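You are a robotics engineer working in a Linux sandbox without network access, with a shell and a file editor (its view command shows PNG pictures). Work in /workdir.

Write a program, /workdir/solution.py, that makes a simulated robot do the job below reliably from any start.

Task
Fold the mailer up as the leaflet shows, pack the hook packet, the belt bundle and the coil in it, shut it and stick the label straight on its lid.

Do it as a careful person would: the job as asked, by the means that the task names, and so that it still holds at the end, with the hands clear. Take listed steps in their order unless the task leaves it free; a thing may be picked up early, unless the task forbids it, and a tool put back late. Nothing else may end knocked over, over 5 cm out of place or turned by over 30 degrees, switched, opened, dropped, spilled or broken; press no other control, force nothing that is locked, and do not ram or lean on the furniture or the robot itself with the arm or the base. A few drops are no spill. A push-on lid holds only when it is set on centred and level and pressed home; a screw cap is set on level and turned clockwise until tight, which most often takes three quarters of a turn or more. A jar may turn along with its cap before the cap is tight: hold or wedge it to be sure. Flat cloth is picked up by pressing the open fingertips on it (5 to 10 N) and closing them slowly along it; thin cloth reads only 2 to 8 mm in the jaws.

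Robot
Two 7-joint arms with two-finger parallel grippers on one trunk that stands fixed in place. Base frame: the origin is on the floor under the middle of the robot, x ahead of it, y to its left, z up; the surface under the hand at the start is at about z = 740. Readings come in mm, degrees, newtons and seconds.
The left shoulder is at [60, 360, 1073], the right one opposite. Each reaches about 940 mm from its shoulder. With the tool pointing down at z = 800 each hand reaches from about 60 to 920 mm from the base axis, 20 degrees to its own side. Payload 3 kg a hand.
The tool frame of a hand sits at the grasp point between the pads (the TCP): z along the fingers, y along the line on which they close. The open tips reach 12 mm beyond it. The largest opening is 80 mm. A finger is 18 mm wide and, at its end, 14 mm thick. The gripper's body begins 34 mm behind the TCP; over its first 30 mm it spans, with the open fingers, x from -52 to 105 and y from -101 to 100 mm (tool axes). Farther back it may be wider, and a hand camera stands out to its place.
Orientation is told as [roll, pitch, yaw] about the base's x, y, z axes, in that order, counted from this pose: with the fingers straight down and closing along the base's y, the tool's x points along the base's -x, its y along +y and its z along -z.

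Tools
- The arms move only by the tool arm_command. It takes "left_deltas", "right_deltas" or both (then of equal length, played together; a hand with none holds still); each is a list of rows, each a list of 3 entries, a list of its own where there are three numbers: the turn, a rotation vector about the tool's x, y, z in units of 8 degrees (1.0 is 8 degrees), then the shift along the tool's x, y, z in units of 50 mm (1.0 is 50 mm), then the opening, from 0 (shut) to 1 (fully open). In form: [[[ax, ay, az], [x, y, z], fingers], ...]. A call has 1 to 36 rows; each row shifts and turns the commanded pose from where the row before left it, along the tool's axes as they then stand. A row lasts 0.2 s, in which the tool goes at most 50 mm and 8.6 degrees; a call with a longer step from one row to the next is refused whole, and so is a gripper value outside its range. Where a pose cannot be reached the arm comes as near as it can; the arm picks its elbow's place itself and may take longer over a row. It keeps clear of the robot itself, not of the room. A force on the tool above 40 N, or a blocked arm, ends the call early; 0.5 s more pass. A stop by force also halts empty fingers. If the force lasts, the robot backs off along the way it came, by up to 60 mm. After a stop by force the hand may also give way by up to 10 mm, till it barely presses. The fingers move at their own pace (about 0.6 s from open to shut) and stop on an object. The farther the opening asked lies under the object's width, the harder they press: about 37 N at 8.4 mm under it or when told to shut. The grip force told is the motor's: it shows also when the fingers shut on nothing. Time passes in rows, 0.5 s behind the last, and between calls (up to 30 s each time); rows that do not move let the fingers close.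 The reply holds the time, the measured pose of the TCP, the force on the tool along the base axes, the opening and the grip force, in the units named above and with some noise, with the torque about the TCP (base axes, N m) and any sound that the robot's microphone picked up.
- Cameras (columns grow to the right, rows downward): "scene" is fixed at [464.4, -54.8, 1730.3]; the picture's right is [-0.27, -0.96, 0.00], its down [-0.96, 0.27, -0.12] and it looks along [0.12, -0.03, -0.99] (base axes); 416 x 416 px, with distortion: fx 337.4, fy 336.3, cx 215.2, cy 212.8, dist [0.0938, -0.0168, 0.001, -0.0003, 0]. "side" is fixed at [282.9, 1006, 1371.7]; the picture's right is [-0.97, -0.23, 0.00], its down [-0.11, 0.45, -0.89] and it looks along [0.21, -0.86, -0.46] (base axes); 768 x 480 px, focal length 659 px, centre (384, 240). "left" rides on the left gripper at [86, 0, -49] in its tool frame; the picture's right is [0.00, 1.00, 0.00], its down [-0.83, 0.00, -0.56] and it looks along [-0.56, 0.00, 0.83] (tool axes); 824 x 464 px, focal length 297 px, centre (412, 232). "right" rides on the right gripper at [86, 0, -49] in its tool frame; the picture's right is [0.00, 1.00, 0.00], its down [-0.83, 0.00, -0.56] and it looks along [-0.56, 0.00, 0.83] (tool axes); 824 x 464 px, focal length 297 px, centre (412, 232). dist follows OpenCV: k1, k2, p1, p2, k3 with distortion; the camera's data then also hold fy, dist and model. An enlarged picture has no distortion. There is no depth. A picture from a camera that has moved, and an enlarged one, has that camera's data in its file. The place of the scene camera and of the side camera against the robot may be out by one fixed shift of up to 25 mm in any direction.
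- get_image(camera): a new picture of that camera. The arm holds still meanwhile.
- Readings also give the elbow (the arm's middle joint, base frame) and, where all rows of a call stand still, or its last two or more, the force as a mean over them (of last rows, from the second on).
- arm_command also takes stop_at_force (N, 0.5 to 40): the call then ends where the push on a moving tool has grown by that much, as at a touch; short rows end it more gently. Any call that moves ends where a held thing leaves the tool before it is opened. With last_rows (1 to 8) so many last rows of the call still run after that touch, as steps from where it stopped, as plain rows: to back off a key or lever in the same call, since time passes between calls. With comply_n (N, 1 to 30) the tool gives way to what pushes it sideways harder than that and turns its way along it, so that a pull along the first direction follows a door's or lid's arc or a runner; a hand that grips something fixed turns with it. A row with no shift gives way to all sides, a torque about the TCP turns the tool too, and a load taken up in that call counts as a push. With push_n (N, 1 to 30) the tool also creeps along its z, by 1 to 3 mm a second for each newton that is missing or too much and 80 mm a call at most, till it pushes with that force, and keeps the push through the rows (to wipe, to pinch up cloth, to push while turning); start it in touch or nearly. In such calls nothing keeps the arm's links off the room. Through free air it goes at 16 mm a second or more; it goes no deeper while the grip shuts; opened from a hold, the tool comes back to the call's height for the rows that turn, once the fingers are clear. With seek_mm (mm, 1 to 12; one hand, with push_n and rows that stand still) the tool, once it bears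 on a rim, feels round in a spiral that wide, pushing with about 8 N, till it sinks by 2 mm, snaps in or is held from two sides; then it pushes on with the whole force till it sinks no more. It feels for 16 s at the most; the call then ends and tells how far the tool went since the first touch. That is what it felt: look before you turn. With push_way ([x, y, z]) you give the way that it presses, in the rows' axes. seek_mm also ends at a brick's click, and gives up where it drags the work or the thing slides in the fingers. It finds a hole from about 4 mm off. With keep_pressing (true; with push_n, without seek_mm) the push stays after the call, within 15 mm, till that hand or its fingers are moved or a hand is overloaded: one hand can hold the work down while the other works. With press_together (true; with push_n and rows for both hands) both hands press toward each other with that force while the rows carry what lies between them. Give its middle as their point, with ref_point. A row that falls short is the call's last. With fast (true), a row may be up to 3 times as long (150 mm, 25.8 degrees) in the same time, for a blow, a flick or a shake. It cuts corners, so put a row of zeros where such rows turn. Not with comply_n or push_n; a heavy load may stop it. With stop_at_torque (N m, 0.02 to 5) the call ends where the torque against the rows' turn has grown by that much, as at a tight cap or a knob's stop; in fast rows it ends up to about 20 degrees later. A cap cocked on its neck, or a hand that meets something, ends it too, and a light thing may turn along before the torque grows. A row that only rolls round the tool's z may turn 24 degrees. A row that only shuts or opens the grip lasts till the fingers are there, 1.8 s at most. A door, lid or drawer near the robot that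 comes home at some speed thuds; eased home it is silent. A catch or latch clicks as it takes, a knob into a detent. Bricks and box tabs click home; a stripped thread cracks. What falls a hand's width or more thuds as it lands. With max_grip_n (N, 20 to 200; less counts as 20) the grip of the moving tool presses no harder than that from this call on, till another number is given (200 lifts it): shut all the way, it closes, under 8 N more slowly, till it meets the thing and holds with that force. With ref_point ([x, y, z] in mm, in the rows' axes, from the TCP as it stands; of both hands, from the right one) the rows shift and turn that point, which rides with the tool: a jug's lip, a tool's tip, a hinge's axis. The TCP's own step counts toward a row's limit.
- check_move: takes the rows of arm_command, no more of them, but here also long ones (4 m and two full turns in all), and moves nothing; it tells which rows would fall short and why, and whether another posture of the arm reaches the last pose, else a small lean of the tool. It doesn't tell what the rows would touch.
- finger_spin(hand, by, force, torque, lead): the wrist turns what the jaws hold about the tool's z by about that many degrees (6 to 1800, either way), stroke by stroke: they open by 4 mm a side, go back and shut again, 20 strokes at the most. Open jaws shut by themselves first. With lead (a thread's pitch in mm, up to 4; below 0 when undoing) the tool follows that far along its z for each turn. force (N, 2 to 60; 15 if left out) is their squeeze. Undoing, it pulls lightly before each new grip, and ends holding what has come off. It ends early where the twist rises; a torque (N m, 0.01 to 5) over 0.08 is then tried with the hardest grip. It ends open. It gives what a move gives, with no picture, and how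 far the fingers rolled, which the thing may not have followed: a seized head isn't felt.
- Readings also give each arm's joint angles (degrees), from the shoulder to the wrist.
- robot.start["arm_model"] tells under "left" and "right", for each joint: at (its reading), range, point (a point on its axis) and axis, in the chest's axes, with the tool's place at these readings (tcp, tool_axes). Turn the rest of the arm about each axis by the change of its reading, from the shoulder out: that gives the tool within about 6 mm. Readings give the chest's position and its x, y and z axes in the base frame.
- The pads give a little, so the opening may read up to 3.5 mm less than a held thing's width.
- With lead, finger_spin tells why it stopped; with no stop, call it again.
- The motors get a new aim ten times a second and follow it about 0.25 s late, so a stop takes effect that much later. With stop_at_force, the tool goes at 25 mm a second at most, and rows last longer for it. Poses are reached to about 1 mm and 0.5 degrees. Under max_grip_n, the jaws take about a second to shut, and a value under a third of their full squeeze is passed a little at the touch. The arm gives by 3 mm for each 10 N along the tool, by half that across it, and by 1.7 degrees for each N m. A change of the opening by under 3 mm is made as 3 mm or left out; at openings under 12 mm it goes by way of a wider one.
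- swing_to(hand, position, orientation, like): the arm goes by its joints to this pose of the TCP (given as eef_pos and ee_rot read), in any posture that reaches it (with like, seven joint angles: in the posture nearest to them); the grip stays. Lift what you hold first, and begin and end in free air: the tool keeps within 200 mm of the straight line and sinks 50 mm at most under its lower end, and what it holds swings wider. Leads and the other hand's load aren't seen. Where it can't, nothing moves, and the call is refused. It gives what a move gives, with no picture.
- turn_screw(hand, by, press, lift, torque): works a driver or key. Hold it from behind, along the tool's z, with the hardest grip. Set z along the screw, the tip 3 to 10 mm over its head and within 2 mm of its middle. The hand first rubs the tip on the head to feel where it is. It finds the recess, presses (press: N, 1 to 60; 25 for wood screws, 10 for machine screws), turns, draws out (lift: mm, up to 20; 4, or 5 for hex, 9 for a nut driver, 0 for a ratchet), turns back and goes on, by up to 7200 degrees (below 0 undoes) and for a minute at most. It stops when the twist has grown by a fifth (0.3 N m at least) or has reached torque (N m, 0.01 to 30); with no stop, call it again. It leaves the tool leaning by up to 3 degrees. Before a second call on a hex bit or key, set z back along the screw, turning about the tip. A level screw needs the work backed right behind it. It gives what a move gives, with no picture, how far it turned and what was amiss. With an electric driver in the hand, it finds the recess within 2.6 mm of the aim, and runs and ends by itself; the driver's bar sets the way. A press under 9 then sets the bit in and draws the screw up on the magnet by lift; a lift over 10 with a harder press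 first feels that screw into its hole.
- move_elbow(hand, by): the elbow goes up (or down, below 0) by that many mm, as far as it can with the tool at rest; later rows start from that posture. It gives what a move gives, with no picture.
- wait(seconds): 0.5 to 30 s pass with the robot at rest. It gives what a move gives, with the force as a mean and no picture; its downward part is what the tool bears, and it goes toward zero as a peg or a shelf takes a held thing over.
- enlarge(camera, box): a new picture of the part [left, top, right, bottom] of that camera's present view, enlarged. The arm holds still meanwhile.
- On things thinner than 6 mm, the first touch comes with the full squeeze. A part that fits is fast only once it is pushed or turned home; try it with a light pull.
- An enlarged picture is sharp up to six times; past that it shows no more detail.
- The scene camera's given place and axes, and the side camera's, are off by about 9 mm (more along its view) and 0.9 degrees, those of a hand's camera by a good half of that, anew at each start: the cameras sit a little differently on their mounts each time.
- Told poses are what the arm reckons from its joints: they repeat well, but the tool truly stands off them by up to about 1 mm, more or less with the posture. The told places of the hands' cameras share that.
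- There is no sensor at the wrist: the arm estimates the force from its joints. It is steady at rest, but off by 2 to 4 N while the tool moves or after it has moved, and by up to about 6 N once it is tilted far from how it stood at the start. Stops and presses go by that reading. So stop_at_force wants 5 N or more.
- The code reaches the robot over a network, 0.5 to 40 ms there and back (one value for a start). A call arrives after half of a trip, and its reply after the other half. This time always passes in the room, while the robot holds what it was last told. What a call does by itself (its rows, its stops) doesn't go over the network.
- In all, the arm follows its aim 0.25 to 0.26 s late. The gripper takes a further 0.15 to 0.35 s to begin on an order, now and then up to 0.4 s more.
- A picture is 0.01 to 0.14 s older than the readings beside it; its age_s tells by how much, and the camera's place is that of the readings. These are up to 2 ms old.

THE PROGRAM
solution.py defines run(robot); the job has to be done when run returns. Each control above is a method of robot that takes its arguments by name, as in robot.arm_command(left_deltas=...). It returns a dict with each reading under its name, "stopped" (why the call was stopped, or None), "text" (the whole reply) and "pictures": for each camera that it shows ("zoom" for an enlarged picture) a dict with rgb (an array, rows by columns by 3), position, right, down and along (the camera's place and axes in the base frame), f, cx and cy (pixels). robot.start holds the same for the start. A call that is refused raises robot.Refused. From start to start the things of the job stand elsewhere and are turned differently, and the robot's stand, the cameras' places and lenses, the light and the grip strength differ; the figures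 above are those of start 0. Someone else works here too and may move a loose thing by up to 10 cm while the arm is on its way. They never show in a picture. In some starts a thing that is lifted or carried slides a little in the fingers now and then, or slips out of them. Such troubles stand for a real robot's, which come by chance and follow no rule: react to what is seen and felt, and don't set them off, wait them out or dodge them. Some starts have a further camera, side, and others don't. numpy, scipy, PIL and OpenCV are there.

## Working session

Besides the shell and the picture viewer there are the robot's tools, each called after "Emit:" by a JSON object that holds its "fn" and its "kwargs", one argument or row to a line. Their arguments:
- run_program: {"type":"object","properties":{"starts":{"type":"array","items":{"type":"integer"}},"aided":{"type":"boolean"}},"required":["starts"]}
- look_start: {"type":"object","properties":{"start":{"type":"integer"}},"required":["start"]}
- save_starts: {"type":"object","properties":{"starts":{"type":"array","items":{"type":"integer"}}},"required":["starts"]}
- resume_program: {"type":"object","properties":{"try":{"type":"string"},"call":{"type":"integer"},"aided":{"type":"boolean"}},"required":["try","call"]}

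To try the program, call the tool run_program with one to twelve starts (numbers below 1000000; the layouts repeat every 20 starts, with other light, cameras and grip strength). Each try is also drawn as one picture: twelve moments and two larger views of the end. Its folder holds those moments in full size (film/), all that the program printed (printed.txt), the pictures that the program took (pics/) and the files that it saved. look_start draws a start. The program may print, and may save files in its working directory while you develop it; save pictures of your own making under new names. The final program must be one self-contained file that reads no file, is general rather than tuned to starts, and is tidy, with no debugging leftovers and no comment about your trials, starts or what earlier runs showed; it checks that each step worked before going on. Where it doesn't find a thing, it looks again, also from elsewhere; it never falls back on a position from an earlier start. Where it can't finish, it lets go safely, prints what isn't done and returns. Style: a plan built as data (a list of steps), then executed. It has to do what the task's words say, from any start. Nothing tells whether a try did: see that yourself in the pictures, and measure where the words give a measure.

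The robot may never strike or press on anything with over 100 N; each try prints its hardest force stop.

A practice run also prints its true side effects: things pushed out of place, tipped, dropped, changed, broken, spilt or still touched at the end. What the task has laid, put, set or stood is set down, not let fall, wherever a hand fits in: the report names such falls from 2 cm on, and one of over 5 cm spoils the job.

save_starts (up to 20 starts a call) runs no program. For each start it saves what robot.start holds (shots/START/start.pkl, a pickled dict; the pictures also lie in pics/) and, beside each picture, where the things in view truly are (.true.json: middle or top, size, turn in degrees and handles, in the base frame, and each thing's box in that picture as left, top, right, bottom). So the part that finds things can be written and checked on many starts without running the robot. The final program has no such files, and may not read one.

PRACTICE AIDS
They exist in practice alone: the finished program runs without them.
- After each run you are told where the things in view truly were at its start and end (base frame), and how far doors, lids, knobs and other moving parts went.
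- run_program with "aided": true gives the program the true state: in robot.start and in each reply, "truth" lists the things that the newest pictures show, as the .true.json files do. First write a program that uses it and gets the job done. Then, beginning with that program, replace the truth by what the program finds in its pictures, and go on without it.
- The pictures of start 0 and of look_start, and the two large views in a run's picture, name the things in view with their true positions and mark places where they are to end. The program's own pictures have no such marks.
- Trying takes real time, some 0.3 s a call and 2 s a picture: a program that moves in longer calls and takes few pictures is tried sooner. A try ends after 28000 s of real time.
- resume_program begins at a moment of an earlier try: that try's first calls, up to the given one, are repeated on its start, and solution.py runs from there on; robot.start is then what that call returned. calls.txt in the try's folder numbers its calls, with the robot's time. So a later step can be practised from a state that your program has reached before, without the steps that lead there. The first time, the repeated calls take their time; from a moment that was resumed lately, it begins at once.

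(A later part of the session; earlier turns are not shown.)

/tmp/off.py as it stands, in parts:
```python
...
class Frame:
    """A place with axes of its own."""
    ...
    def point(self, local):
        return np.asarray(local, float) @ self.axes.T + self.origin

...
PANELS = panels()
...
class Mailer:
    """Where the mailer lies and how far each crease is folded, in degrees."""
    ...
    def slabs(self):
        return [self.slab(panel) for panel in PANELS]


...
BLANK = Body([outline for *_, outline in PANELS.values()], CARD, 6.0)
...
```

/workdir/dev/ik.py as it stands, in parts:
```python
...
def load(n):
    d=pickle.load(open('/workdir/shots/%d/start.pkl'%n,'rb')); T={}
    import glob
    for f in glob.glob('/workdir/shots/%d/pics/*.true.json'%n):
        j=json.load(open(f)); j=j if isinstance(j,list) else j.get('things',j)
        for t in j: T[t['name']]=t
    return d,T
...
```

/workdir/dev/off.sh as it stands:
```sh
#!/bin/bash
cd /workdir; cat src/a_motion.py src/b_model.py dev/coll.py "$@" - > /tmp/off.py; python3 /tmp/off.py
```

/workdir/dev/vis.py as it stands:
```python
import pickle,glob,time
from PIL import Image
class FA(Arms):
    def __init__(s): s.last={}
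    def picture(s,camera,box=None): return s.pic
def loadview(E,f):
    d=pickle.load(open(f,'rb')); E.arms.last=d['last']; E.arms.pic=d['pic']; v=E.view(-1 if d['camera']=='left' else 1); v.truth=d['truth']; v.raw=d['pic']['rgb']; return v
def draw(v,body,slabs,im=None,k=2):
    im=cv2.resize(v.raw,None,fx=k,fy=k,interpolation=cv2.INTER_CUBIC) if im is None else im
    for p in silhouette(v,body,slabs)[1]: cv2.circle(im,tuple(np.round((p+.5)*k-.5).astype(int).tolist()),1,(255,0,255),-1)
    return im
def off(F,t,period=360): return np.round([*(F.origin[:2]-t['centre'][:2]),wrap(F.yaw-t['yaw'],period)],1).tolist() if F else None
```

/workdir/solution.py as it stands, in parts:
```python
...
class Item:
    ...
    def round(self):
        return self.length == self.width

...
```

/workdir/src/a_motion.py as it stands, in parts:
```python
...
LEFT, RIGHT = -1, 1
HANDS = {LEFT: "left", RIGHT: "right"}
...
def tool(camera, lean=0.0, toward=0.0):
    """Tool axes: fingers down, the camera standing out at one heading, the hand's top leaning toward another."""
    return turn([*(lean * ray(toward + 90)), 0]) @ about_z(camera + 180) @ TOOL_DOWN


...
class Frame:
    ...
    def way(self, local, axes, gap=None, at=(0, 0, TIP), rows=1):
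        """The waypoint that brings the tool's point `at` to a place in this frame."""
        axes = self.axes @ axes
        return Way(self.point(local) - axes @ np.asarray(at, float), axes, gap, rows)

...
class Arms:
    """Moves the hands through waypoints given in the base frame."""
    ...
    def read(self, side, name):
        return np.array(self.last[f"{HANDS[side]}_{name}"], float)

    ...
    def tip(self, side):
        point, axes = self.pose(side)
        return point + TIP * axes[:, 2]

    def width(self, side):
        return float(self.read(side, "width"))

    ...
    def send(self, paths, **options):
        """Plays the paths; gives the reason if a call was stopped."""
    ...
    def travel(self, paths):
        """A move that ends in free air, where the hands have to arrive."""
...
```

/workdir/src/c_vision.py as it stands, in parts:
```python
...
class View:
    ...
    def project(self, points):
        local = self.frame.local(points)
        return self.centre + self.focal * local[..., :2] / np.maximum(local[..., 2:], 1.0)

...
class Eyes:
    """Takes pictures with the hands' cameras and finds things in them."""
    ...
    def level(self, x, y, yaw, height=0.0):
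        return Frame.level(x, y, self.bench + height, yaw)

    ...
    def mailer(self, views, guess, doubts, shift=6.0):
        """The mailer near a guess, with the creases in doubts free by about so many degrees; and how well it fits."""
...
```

```bash
cd /workdir; cat > dev/lv.py <<'E'
def eyes_of(f):
    d=pickle.load(open(f,'rb')); E=Eyes(FA(),d['state']['bench']); E.mount=d['state']['mount']; E.cast=d['state']['cast']; return E,d
def trueM(d,E):
    m=d['truth']['mailer']; return Mailer(E.level(*m['centre'][:2],m['yaw']),{})
def sheet(ims,cols,name='/workdir/dev/t.png',w=None):
    if w: ims=[cv2.resize(i,(w,int(i.shape[0]*w/i.shape[1])),interpolation=cv2.INTER_AREA) for i in ims]
    ims=ims+[0*ims[0]]*(-len(ims)%cols); Image.fromarray(np.vstack([np.hstack(ims[i:i+cols]) for i in range(0,len(ims),cols)])).save(name)
E
ls runs/073_start0/v runs/073_start17/v | tr '\n' ' '; dev/off.sh src/c_vision.py dev/vis.py dev/lv.py <<'E'
ims=[]
for run,ns in (('073_start0',(41,42)),('073_start0',(51,52)),('073_start17',(35,36))):
    fs=['runs/%s/v/%04d.pkl'%(run,n) for n in ns]
    E,d=eyes_of(fs[0]); V=[loadview(E,f) for f in fs]; s=d['state']; g=Mailer(Frame.level(*s['frame']),{})
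    m,share=E.mailer(V,g,{}); print(share,off(m.frame,d['truth']['mailer']),off(g.frame,d['truth']['mailer']))
    ims+=[draw(v,BLANK,g.slabs()) for v in V]
sheet(ims,2,w=824)
E
```

```text
runs/073_start0/v: 0002.pkl 0003.pkl 0005.pkl 0006.pkl 0008.pkl 0009.pkl 0011.pkl 0012.pkl 0014.pkl 0022.pkl 0030.pkl 0038.pkl 0039.pkl 0041.pkl 0042.pkl 0048.pkl 0049.pkl 0051.pkl 0052.pkl 0059.pkl 0060.pkl 0062.pkl 0063.pkl 0068.pkl 0069.pkl 0083.pkl 0084.pkl 0112.pkl 0113.pkl  runs/073_start17/v: 0002.pkl 0003.pkl 0005.pkl 0006.pkl 0008.pkl 0009.pkl 0011.pkl 0012.pkl 0014.pkl 0022.pkl 0032.pkl 0033.pkl 0037.pkl 0038.pkl 0045.pkl 0046.pkl 0048.pkl 0049.pkl 0057.pkl 0058.pkl 0060.pkl 0061.pkl 0067.pkl 0068.pkl 0070.pkl 0071.pkl 0078.pkl 0079.pkl 0081.pkl 0082.pkl 0088.pkl 0089.pkl 0091.pkl 0092.pkl 0098.pkl 0099.pkl 0.45132743362831856 [-1.2, 0.1, -0.1] [-1.6, -1.2, 0.3]
0.5446428571428571 [-0.9, 1.3, -0.1] [-1.4, -1.2, 0.2]Traceback (most recent call last):
  File "/tmp/off.py", line 817, in <module>
    E,d=eyes_of(fs[0]); V=[loadview(E,f) for f in fs]; s=d['state']; g=Mailer(Frame.level(*s['frame']),{})
        ~~~~~~~^^^^^^^
  File "/tmp/off.py", line 808, in eyes_of
    d=pickle.load(open(f,'rb')); E=Eyes(FA(),d['state']['bench']); E.mount=d['state']['mount']; E.cast=d['state']['cast']; return E,d
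                  ~~~~^^^^^^^^
FileNotFoundError: [Errno 2] No such file or directory: 'runs/073_start17/v/0035.pkl'
```

```bash
cd /workdir; dev/off.sh src/c_vision.py dev/vis.py dev/lv.py <<'E'
ims=[]
for run,ns in (('073_start0',(41,42)),('073_start17',(37,38))):
    fs=['runs/%s/v/%04d.pkl'%(run,n) for n in ns]
    E,d=eyes_of(fs[0]); V=[loadview(E,f) for f in fs]; s=d['state']; g=Mailer(Frame.level(*s['frame']),{})
    m,share=E.mailer(V,g,{}); print(share,off(m.frame,d['truth']['mailer']),off(g.frame,d['truth']['mailer']))
    ims+=[draw(v,BLANK,trueM(d,E).slabs()) for v in V]
sheet(ims,2,w=1000)
E
```

```text
0.45132743362831856 [-1.2, 0.1, -0.1] [-1.6, -1.2, 0.3]
0.4296875 [-0.3, 0.6, -0.2] [-1.7, 0.1, -0.2]
```

View /workdir/dev/t.png

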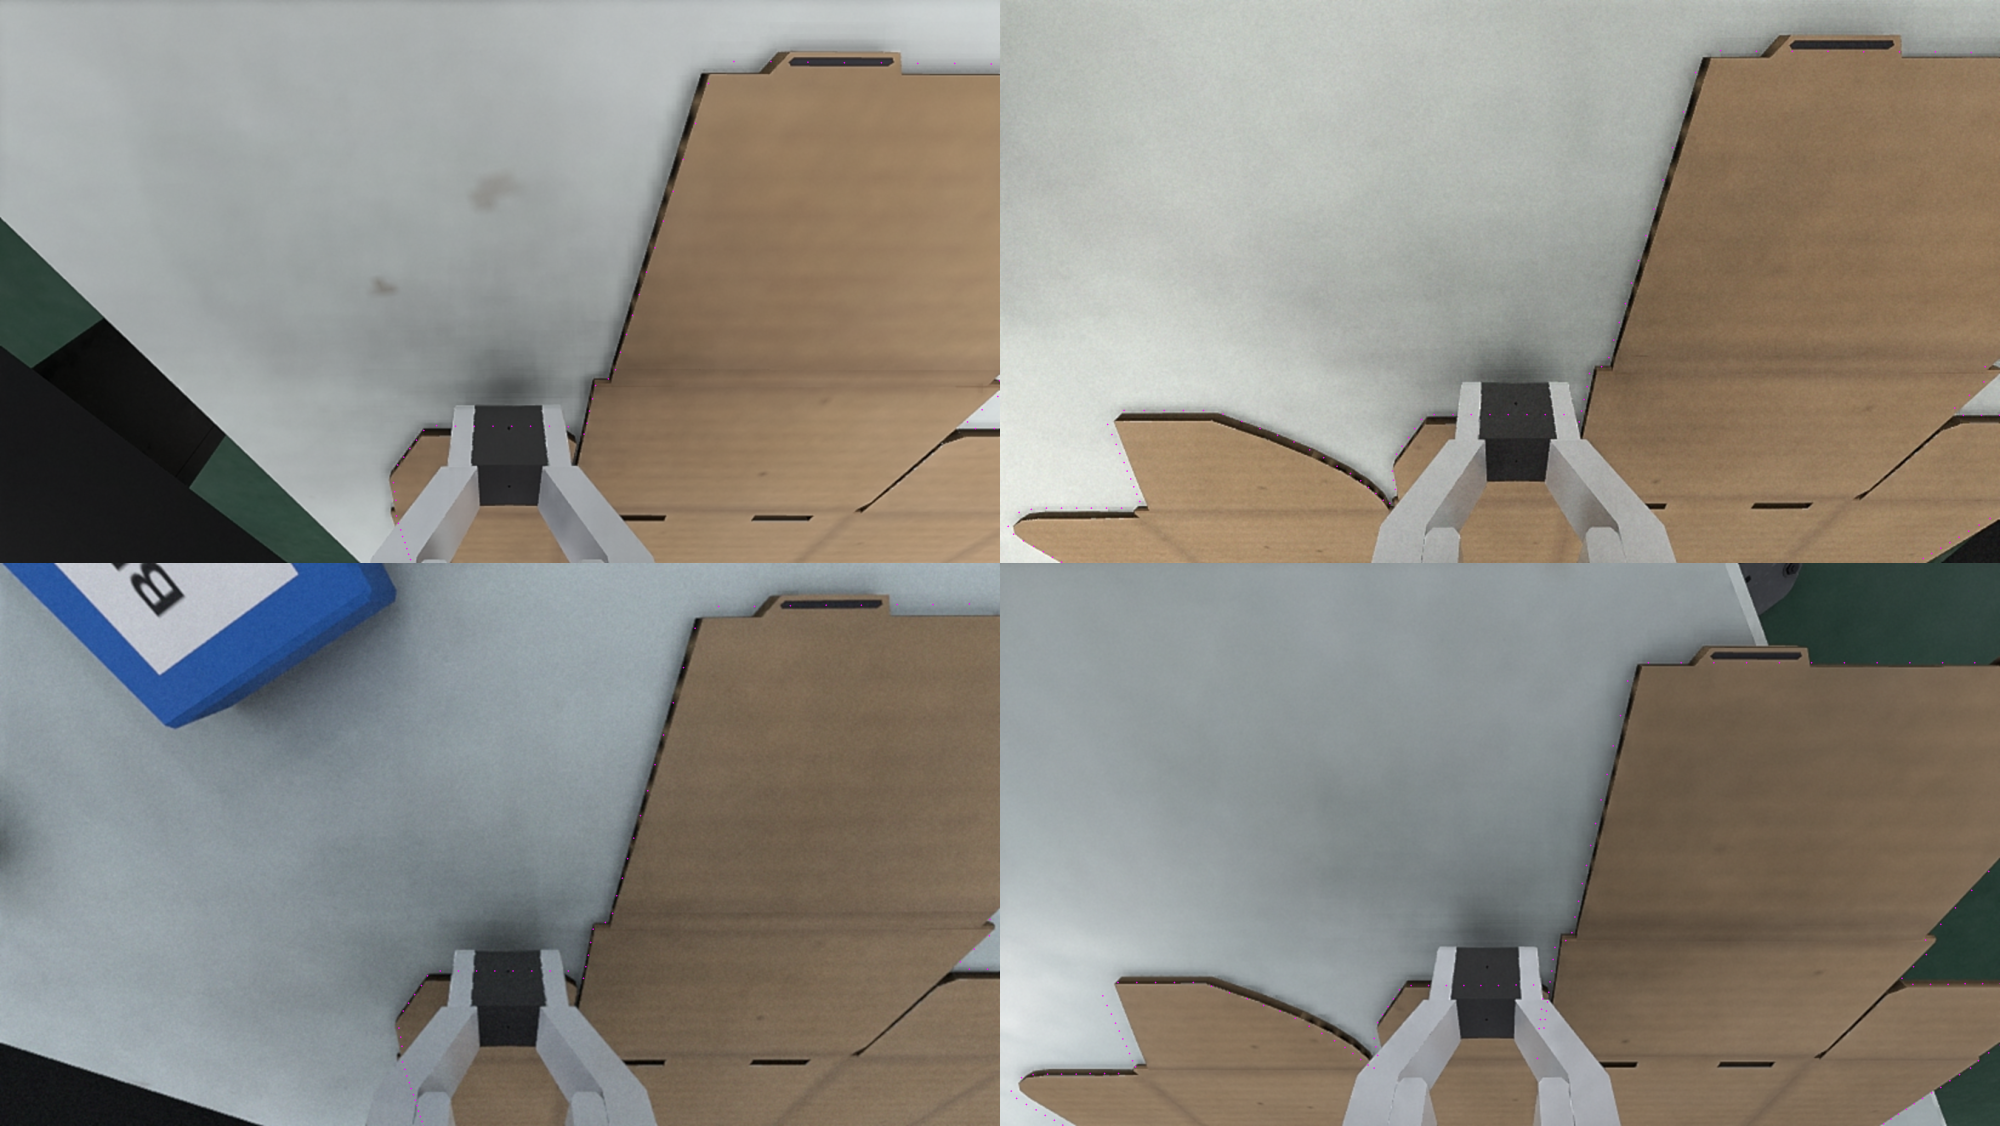

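```bash
cd /workdir; sed -i 's/if self.job and self.job.arms.miss(s)>3.5 and name==.arm_command.: o+=. m%.0f.%self.job.arms.miss(s)/if self.job and name=="arm_command" and (mm:=norm(np.array(reply[h+"_eef_pos"])-self.job.arms.aim[s][0]))>3.5: o+=" m%.0f"%mm/' dev/harness.py; grep -c 'mm:=' dev/harness.py
{ cat src/a_motion.py; cat <<'E'
def run(robot):
    a=Arms(robot); k=round(robot.start['left_eef_pos'][0]*10)%2
    F=Frame.level(0,0,740,0); P={LEFT:(430,180),RIGHT:(420,-230)}
    if abs(robot.start['left_eef_pos'][0]-507.6)>1: P={LEFT:(440,80),RIGHT:(420,-280)}
    w=lambda s,z,gap,rows=1,d=0: F.way((P[s][0]+d,P[s][1]+d,z),tool(-90*s),gap,rows=rows)
    a.travel({s:[w(s,60,0),w(s,9,0)] for s in HANDS})
    for gap in (0,14):
      for rows,d in ((9,2),(9,0),(4,0),(2,0)):
        out=[]
        for n in range(5):
            a.send({s:[w(s,9+0.37*n,gap,2)] for s in HANDS})
            r=a.send({s:[w(s,-2.5,gap,rows,d)] for s in HANDS})
            out.append('STOP'+r[14:24] if r else '%.0f/%.0f'%tuple(a.read(s,'contact_force')[2] for s in HANDS))
        print(gap,rows,d,out,[round(a.tip(s)[2],1) for s in HANDS],[a.width(s) for s in HANDS])
    a.send({s:[w(s,90,gap,2)] for s in HANDS})
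E
} > solution.py; python3 - <<'E'
import json,glob
for n in range(20):
    T={}
    for f in glob.glob('/workdir/shots/%d/pics/*.true.json'%n):
        j=json.load(open(f)); T.update({t['name']:t for t in (j if isinstance(j,list) else j.get('things',j))})
    print(n,[(k[:4],*map(int,T[k]['centre'][:2]),int(T[k]['yaw'])) for k in('mailer','label','coil','belt bundle','hook packet')])
E
```

```text
1
0 [('mail', 458, -29, -102), ('labe', 618, -351, -90), ('coil', 629, 254, -105), ('belt', 433, 276, 98), ('hook', 670, 162, -180)]
1 [('mail', 466, -123, -63), ('labe', 628, -425, -108), ('coil', 550, 214, 22), ('belt', 646, 270, -29), ('hook', 448, 198, -96)]
2 [('mail', 483, 18, -113), ('labe', 527, -330, -123), ('coil', 482, 321, 93), ('belt', 370, 338, -117), ('hook', 561, 451, 102)]
3 [('mail', 570, -25, 71), ('labe', 572, -390, -60), ('coil', 565, 273, 50), ('belt', 669, 289, 164), ('hook', 390, 428, 131)]
4 [('mail', 508, -65, -108), ('labe', 683, -401, -91), ('coil', 605, 316, 142), ('belt', 403, 168, -133), ('hook', 455, 245, -6)]
5 [('mail', 474, -111, -86), ('labe', 549, -457, -66), ('coil', 380, 138, -50), ('belt', 637, 129, 68), ('hook', 418, 236, -163)]
6 [('mail', 482, -62, -152), ('labe', 484, -450, -63), ('coil', 346, 213, 23), ('belt', 402, 309, -65), ('hook', 523, 196, -39)]
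7 [('mail', 653, -46, 113), ('labe', 710, -361, -85), ('coil', 428, 304, -32), ('belt', 582, 383, 8), ('hook', 442, 184, -47)]
8 [('mail', 526, -182, 89), ('labe', 393, -500, -114), ('coil', 404, 148, 119), ('belt', 483, 300, 152), ('hook', 310, 327, -56)]
9 [('mail', 485, 62, -72), ('labe', 460, -316, -93), ('coil', 577, 380, -95), ('belt', 370, 476, 135), ('hook', 373, 372, -75)]
10 [('mail', 541, -161, 5), ('labe', 561, -391, -116), ('coil', 406, 184, 161), ('belt', 293, 121, 52), ('hook', 505, 267, -61)]
11 [('mail', 454, 48, -94), ('labe', 586, -205, -79), ('coil', 513, 370, -172), ('belt', 368, 273, -110), ('hook', 637, 293, -105)]
12 [('mail', 588, 100, -68), ('labe', 487, -352, -81), ('coil', 659, 426, 76), ('belt', 451, 482, -175), ('hook', 556, 401, -132)]
13 [('mail', 554, 147, -156), ('labe', 577, -378, -102), ('coil', 526, 367, -145), ('belt', 297, 188, 166), ('hook', 368, 350, -36)]
14 [('mail', 604, -7, 156), ('labe', 431, -437, -127), ('coil', 433, 246, 62), ('belt', 597, 343, 29), ('hook', 704, 199, -134)]
15 [('mail', 463, 67, -157), ('labe', 587, -323, -126), ('coil', 306, 413, 140), ('belt', 312, 233, -6), ('hook', 408, 275, 156)]
16 [('mail', 545, -76, -48), ('labe', 498, -383, -110), ('coil', 490, 163, -12), ('belt', 548, 352, 126), ('hook', 800, 319, -174)]
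17 [('mail', 413, 147, -130), ('labe', 619, -325, -67), ('coil', 666, 202, -170), ('belt', 378, 376, -79), ('hook', 489, 439, 76)]
18 [('mail', 564, -75, -127), ('labe', 538, -451, -99), ('coil', 645, 243, -107), ('belt', 558, 346, -149), ('hook', 760, 328, 79)]
19 [('mail', 523, -183, -68), ('labe', 535, -510, -81), ('coil', 437, 148, -70), ('belt', 562, 104, -146), ('hook', 551, 221, -56)]
```

Emit:
{"fn": "run_program", "kwargs": {
  "starts": [1,19]
}}

```text
start 1: the program ran to its end; ended at 112 s after 82 calls; force stops 13, the hardest at 40 N; side effects: none; picture: runs/074_start1/film.png
truly, at the start (base frame, mm): mailer middle [466.0, -123.0, 741.0], turned -63.0 degrees; hook packet middle [448.0, 198.0, 748.0], turned -96.0 degrees; mailer inside top [469.0, -121.0, 743.0], turned -63.0 degrees; belt bundle middle [646.0, 270.0, 748.0], turned -29.0 degrees; coil middle [550.0, 214.0, 748.0], turned 22.0 degrees; label middle [628.0, -425.0, 815.0], turned -108.0 degrees; mailer right outer wall middle [529.0, -245.0, 741.0], turned to -0.0 degrees (shut 90.0, open 0.0); mailer right front ear middle [445.0, -273.0, 741.0], turned to -0.0 degrees (shut 90.0, open 0.0); mailer right wall top middle [546.0, -279.0, 741.0], turned to 0.0 degrees (shut 90.0, open 0.0); mailer right back ear middle [600.0, -193.0, 741.0], turned to 0.0 degrees (shut 90.0, open 0.0); mailer front wall middle [387.0, -163.0, 741.0], turned to 0.0 degrees (shut 90.0, open 0.0); mailer back wall middle [545.0, -82.0, 741.0], turned to -0.0 degrees (shut 90.0, open 0.0); mailer right inner wall middle [563.0, -312.0, 741.0], turned to 0.0 degrees (shut 90.0, open 0.0); mailer right lid wing middle [675.0, -147.0, 741.0], turned to 0.0 degrees (shut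 90.0, open 0.0); mailer lid middle [622.0, -42.0, 741.0], turned to -0.0 degrees (shut 90.0, open 0.0); mailer left front ear middle [332.0, -53.0, 741.0], turned to -0.0 degrees (shut 90.0, open 0.0)
truly, at the end (base frame, mm): mailer middle [465.0, -122.0, 742.0], turned -61.0 degrees; hook packet middle [448.0, 198.0, 748.0], turned -96.0 degrees; mailer inside top [469.0, -120.0, 743.0], turned -61.0 degrees; belt bundle middle [646.0, 270.0, 748.0], turned -29.0 degrees; coil middle [550.0, 214.0, 748.0], turned 22.0 degrees; label middle [628.0, -425.0, 815.0], turned -108.0 degrees; mailer right front ear middle [448.0, -272.0, 742.0], turned to -0.0 degrees (shut 90.0, open 0.0); mailer left back ear middle [482.0, 29.0, 742.0], turned to 0.0 degrees (shut 90.0, open 0.0); mailer left wall top middle [381.0, 33.0, 742.0], turned to -0.1 degrees (shut 90.0, open 0.0); mailer left inner wall middle [363.0, 65.0, 742.0], turned to 0.1 degrees (shut 90.0, open 0.0); mailer left outer wall middle [399.0, -1.0, 742.0], turned to 0.1 degrees (shut 90.0, open 0.0); mailer right outer wall middle [531.0, -243.0, 742.0], turned to 0.1 degrees (shut 90.0, open 0.0); mailer front wall middle [388.0, -164.0, 742.0], turned to -0.0 degrees (shut 90.0, open 0.0); mailer left lid wing middle [563.0, 65.0, 742.0], turned to 0.0 degrees (shut 90.0, open 0.0); mailer right wall top middle [549.0, -276.0, 742.0], turned to -0.0 degrees (shut 90.0, open 0.0); mailer right inner wall middle [567.0, -309.0, 742.0], turned to -0.0 degrees (shut 90.0, open 0.0)
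truly, parts that move: mailer right outer wall turns from 90 (shut) to 0 (open) degrees: -0 at the start, -0 to 0.1 on the way, 0.1 at the end; mailer right front ear turns from 90 (shut) to 0 (open) degrees: -0 at the start, -0 to -0 on the way, -0 at the end; mailer right wall top turns from 90 (shut) to 0 (open) degrees: 0 at the start, 0 to 0 on the way, -0 at the end; mailer right back ear turns from 90 (shut) to 0 (open) degrees: 0 at the start, 0 to 0 on the way, 0 at the end; mailer front wall turns from 90 (shut) to 0 (open) degrees: 0 at the start, -0.1 to 0 on the way, -0 at the end; mailer back wall turns from 90 (shut) to 0 (open) degrees: -0 at the start, -0 to -0 on the way, -0 at the end; mailer right inner wall turns from 90 (shut) to 0 (open) degrees: 0 at the start, 0 to 0 on the way, -0 at the end; mailer right lid wing turns from 90 (shut) to 0 (open) degrees: 0 at the start, 0 to 0 on the way, 0 at the end
0 9 2 ['5/17', '5/19', '6/18', '8/18', 'STOP 9 (left h'] [np.float64(740.7), np.float64(743.4)] [9.4, 0.0]
0 9 0 ['8/16', '8/18', '11/17', '10/18', '7/18'] [np.float64(740.3), np.float64(743.0)] [0.0, 0.0]
0 4 0 ['8/18', '11/18', '11/17', '10/21', '11/19'] [np.float64(740.3), np.float64(743.1)] [0.0, 0.0]
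0 2 0 ['STOP 2 (right ', 'STOP 2 (right ', 'STOP 2 (right ', 'STOP 2 (right ', 'STOP 2 (right '] [np.float64(742.8), np.float64(743.4)] [0.0, 0.0]
14 9 2 ['8/19', '4/18', '8/19', 'STOP 9 (left h', '8/18'] [np.float64(740.5), np.float64(743.2)] [13.4, 13.8]
14 9 0 ['8/18', '8/18', '8/18', '9/18', '9/17'] [np.float64(740.4), np.float64(742.9)] [13.7, 14.0]
14 4 0 ['8/16', '9/17', '9/18', '8/18', '8/18'] [np.float64(740.4), np.float64(743.0)] [14.0, 14.0]
14 2 0 ['STOP 2 (right ', 'STOP 2 (right ', 'STOP 2 (right ', 'STOP 2 (right ', 'STOP 2 (right '] [np.float64(742.2), np.float64(743.3)] [14.0, 14.0]

start 19: the program ran to its end; ended at 113 s after 82 calls; force stops 11, the hardest at 40 N; side effects: none; picture: runs/074_start19/film.png
truly, at the start (base frame, mm): mailer middle [523.0, -183.0, 741.0], turned -68.0 degrees; hook packet middle [551.0, 221.0, 748.0], turned -56.0 degrees; mailer inside top [527.0, -182.0, 743.0], turned -68.0 degrees; belt bundle middle [562.0, 104.0, 748.0], turned -146.0 degrees; coil middle [437.0, 148.0, 748.0], turned -70.0 degrees; label middle [535.0, -510.0, 815.0], turned -81.0 degrees; label feeder middle [573.0, -504.0, 777.0], turned -81.0 degrees; mailer right inner wall middle [603.0, -381.0, 741.0], turned to 0.0 degrees (shut 90.0, open 0.0); mailer right wall top middle [589.0, -346.0, 741.0], turned to 0.0 degrees (shut 90.0, open 0.0); mailer right outer wall middle [575.0, -311.0, 741.0], turned to -0.0 degrees (shut 90.0, open 0.0); mailer right front ear middle [489.0, -331.0, 741.0], turned to -0.0 degrees (shut 90.0, open 0.0); mailer right back ear middle [650.0, -265.0, 741.0], turned to 0.0 degrees (shut 90.0, open 0.0); mailer front wall middle [441.0, -216.0, 741.0], turned to 0.0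 degrees (shut 90.0, open 0.0); mailer left lid wing middle [642.0, -9.0, 741.0], turned to 0.0 degrees (shut 90.0, open 0.0); mailer right lid wing middle [730.0, -227.0, 741.0], turned to 0.0 degrees (shut 90.0, open 0.0); mailer back wall middle [606.0, -150.0, 741.0], turned to -0.0 degrees (shut 90.0, open 0.0)
truly, at the end (base frame, mm): mailer middle [537.0, -176.0, 742.0], turned -67.0 degrees; hook packet middle [551.0, 221.0, 748.0], turned -56.0 degrees; mailer inside top [541.0, -175.0, 743.0], turned -67.0 degrees; belt bundle middle [562.0, 104.0, 748.0], turned -146.0 degrees; coil middle [437.0, 148.0, 748.0], turned -70.0 degrees; label middle [535.0, -510.0, 815.0], turned -81.0 degrees; mailer left inner wall middle [455.0, 20.0, 742.0], turned to -0.0 degrees (shut 90.0, open 0.0); mailer front wall middle [456.0, -210.0, 742.0], turned to -0.1 degrees (shut 90.0, open 0.0); mailer right front ear middle [505.0, -324.0, 742.0], turned to 0.1 degrees (shut 90.0, open 0.0); mailer left wall top middle [469.0, -14.0, 742.0], turned to -0.0 degrees (shut 90.0, open 0.0); mailer left outer wall middle [484.0, -49.0, 742.0], turned to 0.0 degrees (shut 90.0, open 0.0); mailer left back ear middle [569.0, -28.0, 742.0], turned to 0.0 degrees (shut 90.0, open 0.0); mailer right outer wall middle [590.0, -303.0, 742.0], turned to 0.0 degrees (shut 90.0, open 0.0); mailer left front ear middle [409.0, -96.0, 742.0], turned to 0.0 degrees (shut 90.0, open 0.0); mailer right wall top middle [605.0, -338.0, 742.0], turned to 0.0 degrees (shut 90.0, open 0.0); mailer right inner wall middle [619.0, -373.0, 742.0], turned to 0.0 degrees (shut 90.0, open 0.0)
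truly, parts that move: mailer right inner wall turns from 90 (shut) to 0 (open) degrees: 0 at the start, 0 to 0 on the way, 0 at the end; mailer right wall top turns from 90 (shut) to 0 (open) degrees: 0 at the start, 0 to 0 on the way, 0 at the end; mailer right outer wall turns from 90 (shut) to 0 (open) degrees: -0 at the start, -0 to -0 on the way, 0 at the end; mailer right front ear turns from 90 (shut) to 0 (open) degrees: -0 at the start, -0 to 0.1 on the way, 0.1 at the end; mailer right back ear turns from 90 (shut) to 0 (open) degrees: 0 at the start, 0 to 0 on the way, 0 at the end; mailer front wall turns from 90 (shut) to 0 (open) degrees: 0 at the start, -0.1 to 0 on the way, -0.1 at the end; mailer left lid wing turns from 90 (shut) to 0 (open) degrees: 0 at the start, 0 to 0 on the way, 0 at the end; mailer right lid wing turns from 90 (shut) to 0 (open) degrees: 0 at the start, 0 to 0 on the way, 0 at the end
0 9 2 ['9/14', '5/12', '8/14', '8/13', '7/11'] [np.float64(740.1), np.float64(742.2)] [0.0, 0.0]
0 9 0 ['STOP 9 (right ', '8/8', '8/9', '8/9', '9/8'] [np.float64(740.3), np.float64(740.3)] [0.0, 0.2]
0 4 0 ['STOP 4 (left h', 'STOP 4 (right ', '8/9', '10/10', 'STOP 4 (right '] [np.float64(740.5), np.float64(740.3)] [0.0, 0.0]
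0 2 0 ['STOP 2 (left h', 'STOP 2 (left h', 'STOP 2 (right ', '6/10', '6/6'] [np.float64(740.2), np.float64(740.3)] [0.0, 0.0]
14 9 2 ['5/12', '6/7', '6/8', '8/8', '6/5'] [np.float64(740.2), np.float64(740.2)] [14.3, 14.1]
14 9 0 ['STOP 9 (right ', '9/5', '8/8', '9/9', '7/3'] [np.float64(740.1), np.float64(740.3)] [14.3, 14.1]
14 4 0 ['8/6', '7/6', '8/8', 'STOP 4 (left h', '9/5'] [np.float64(740.4), np.float64(740.3)] [14.1, 14.1]
14 2 0 ['STOP 2 (left h', 'STOP 2 (left h', '6/8', '7/10', '9/10'] [np.float64(740.2), np.float64(740.2)] [14.3, 14.1]
```

```bash
cd /workdir; dev/off.sh src/c_vision.py dev/vis.py dev/lv.py <<'E'
# rectified close views in the mailer frame, with model outline
ims=[]
def rect(v,M,u0,u1,v0,v1,k=6,z=3):
    g=np.stack(np.meshgrid(np.arange(u0,u1,1/k),np.arange(v1,v0,-1/k)),-1); px=v.project(M.frame.point(np.insert(g,2,z,axis=-1)))
    im=cv2.remap(v.raw,px.astype(np.float32),None,cv2.INTER_CUBIC)
    for *_,o in PANELS.values():
        cv2.polylines(im,[np.round((np.array(o)-(u0,v1))*(k,-k)).astype(np.int32)],True,(255,0,255),1)
    for u in range(u0,u1,10): cv2.putText(im,str(u),((u-u0)*k,12),0,.35,(255,0,0)); cv2.line(im,((u-u0)*k,0),((u-u0)*k,20),(255,0,0))
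    for w in range(v0,v1,10): cv2.putText(im,str(w),(0,(v1-w)*k),0,.35,(255,0,0)); cv2.line(im,(0,(v1-w)*k),(30,(v1-w)*k),(255,0,0))
    return im
for run,ns in (('073_start0',(41,42)),):
    fs=['runs/%s/v/%04d.pkl'%(run,n) for n in ns]
    E,d=eyes_of(fs[0]); V=[loadview(E,f) for f in fs]; M=trueM(d,E)
    ims=[rect(V[0],M,-260,-80,-140,160,5),rect(V[1],M,80,260,-50,250,5)]
sheet(ims,2)
E
```

```text
(no output)
```

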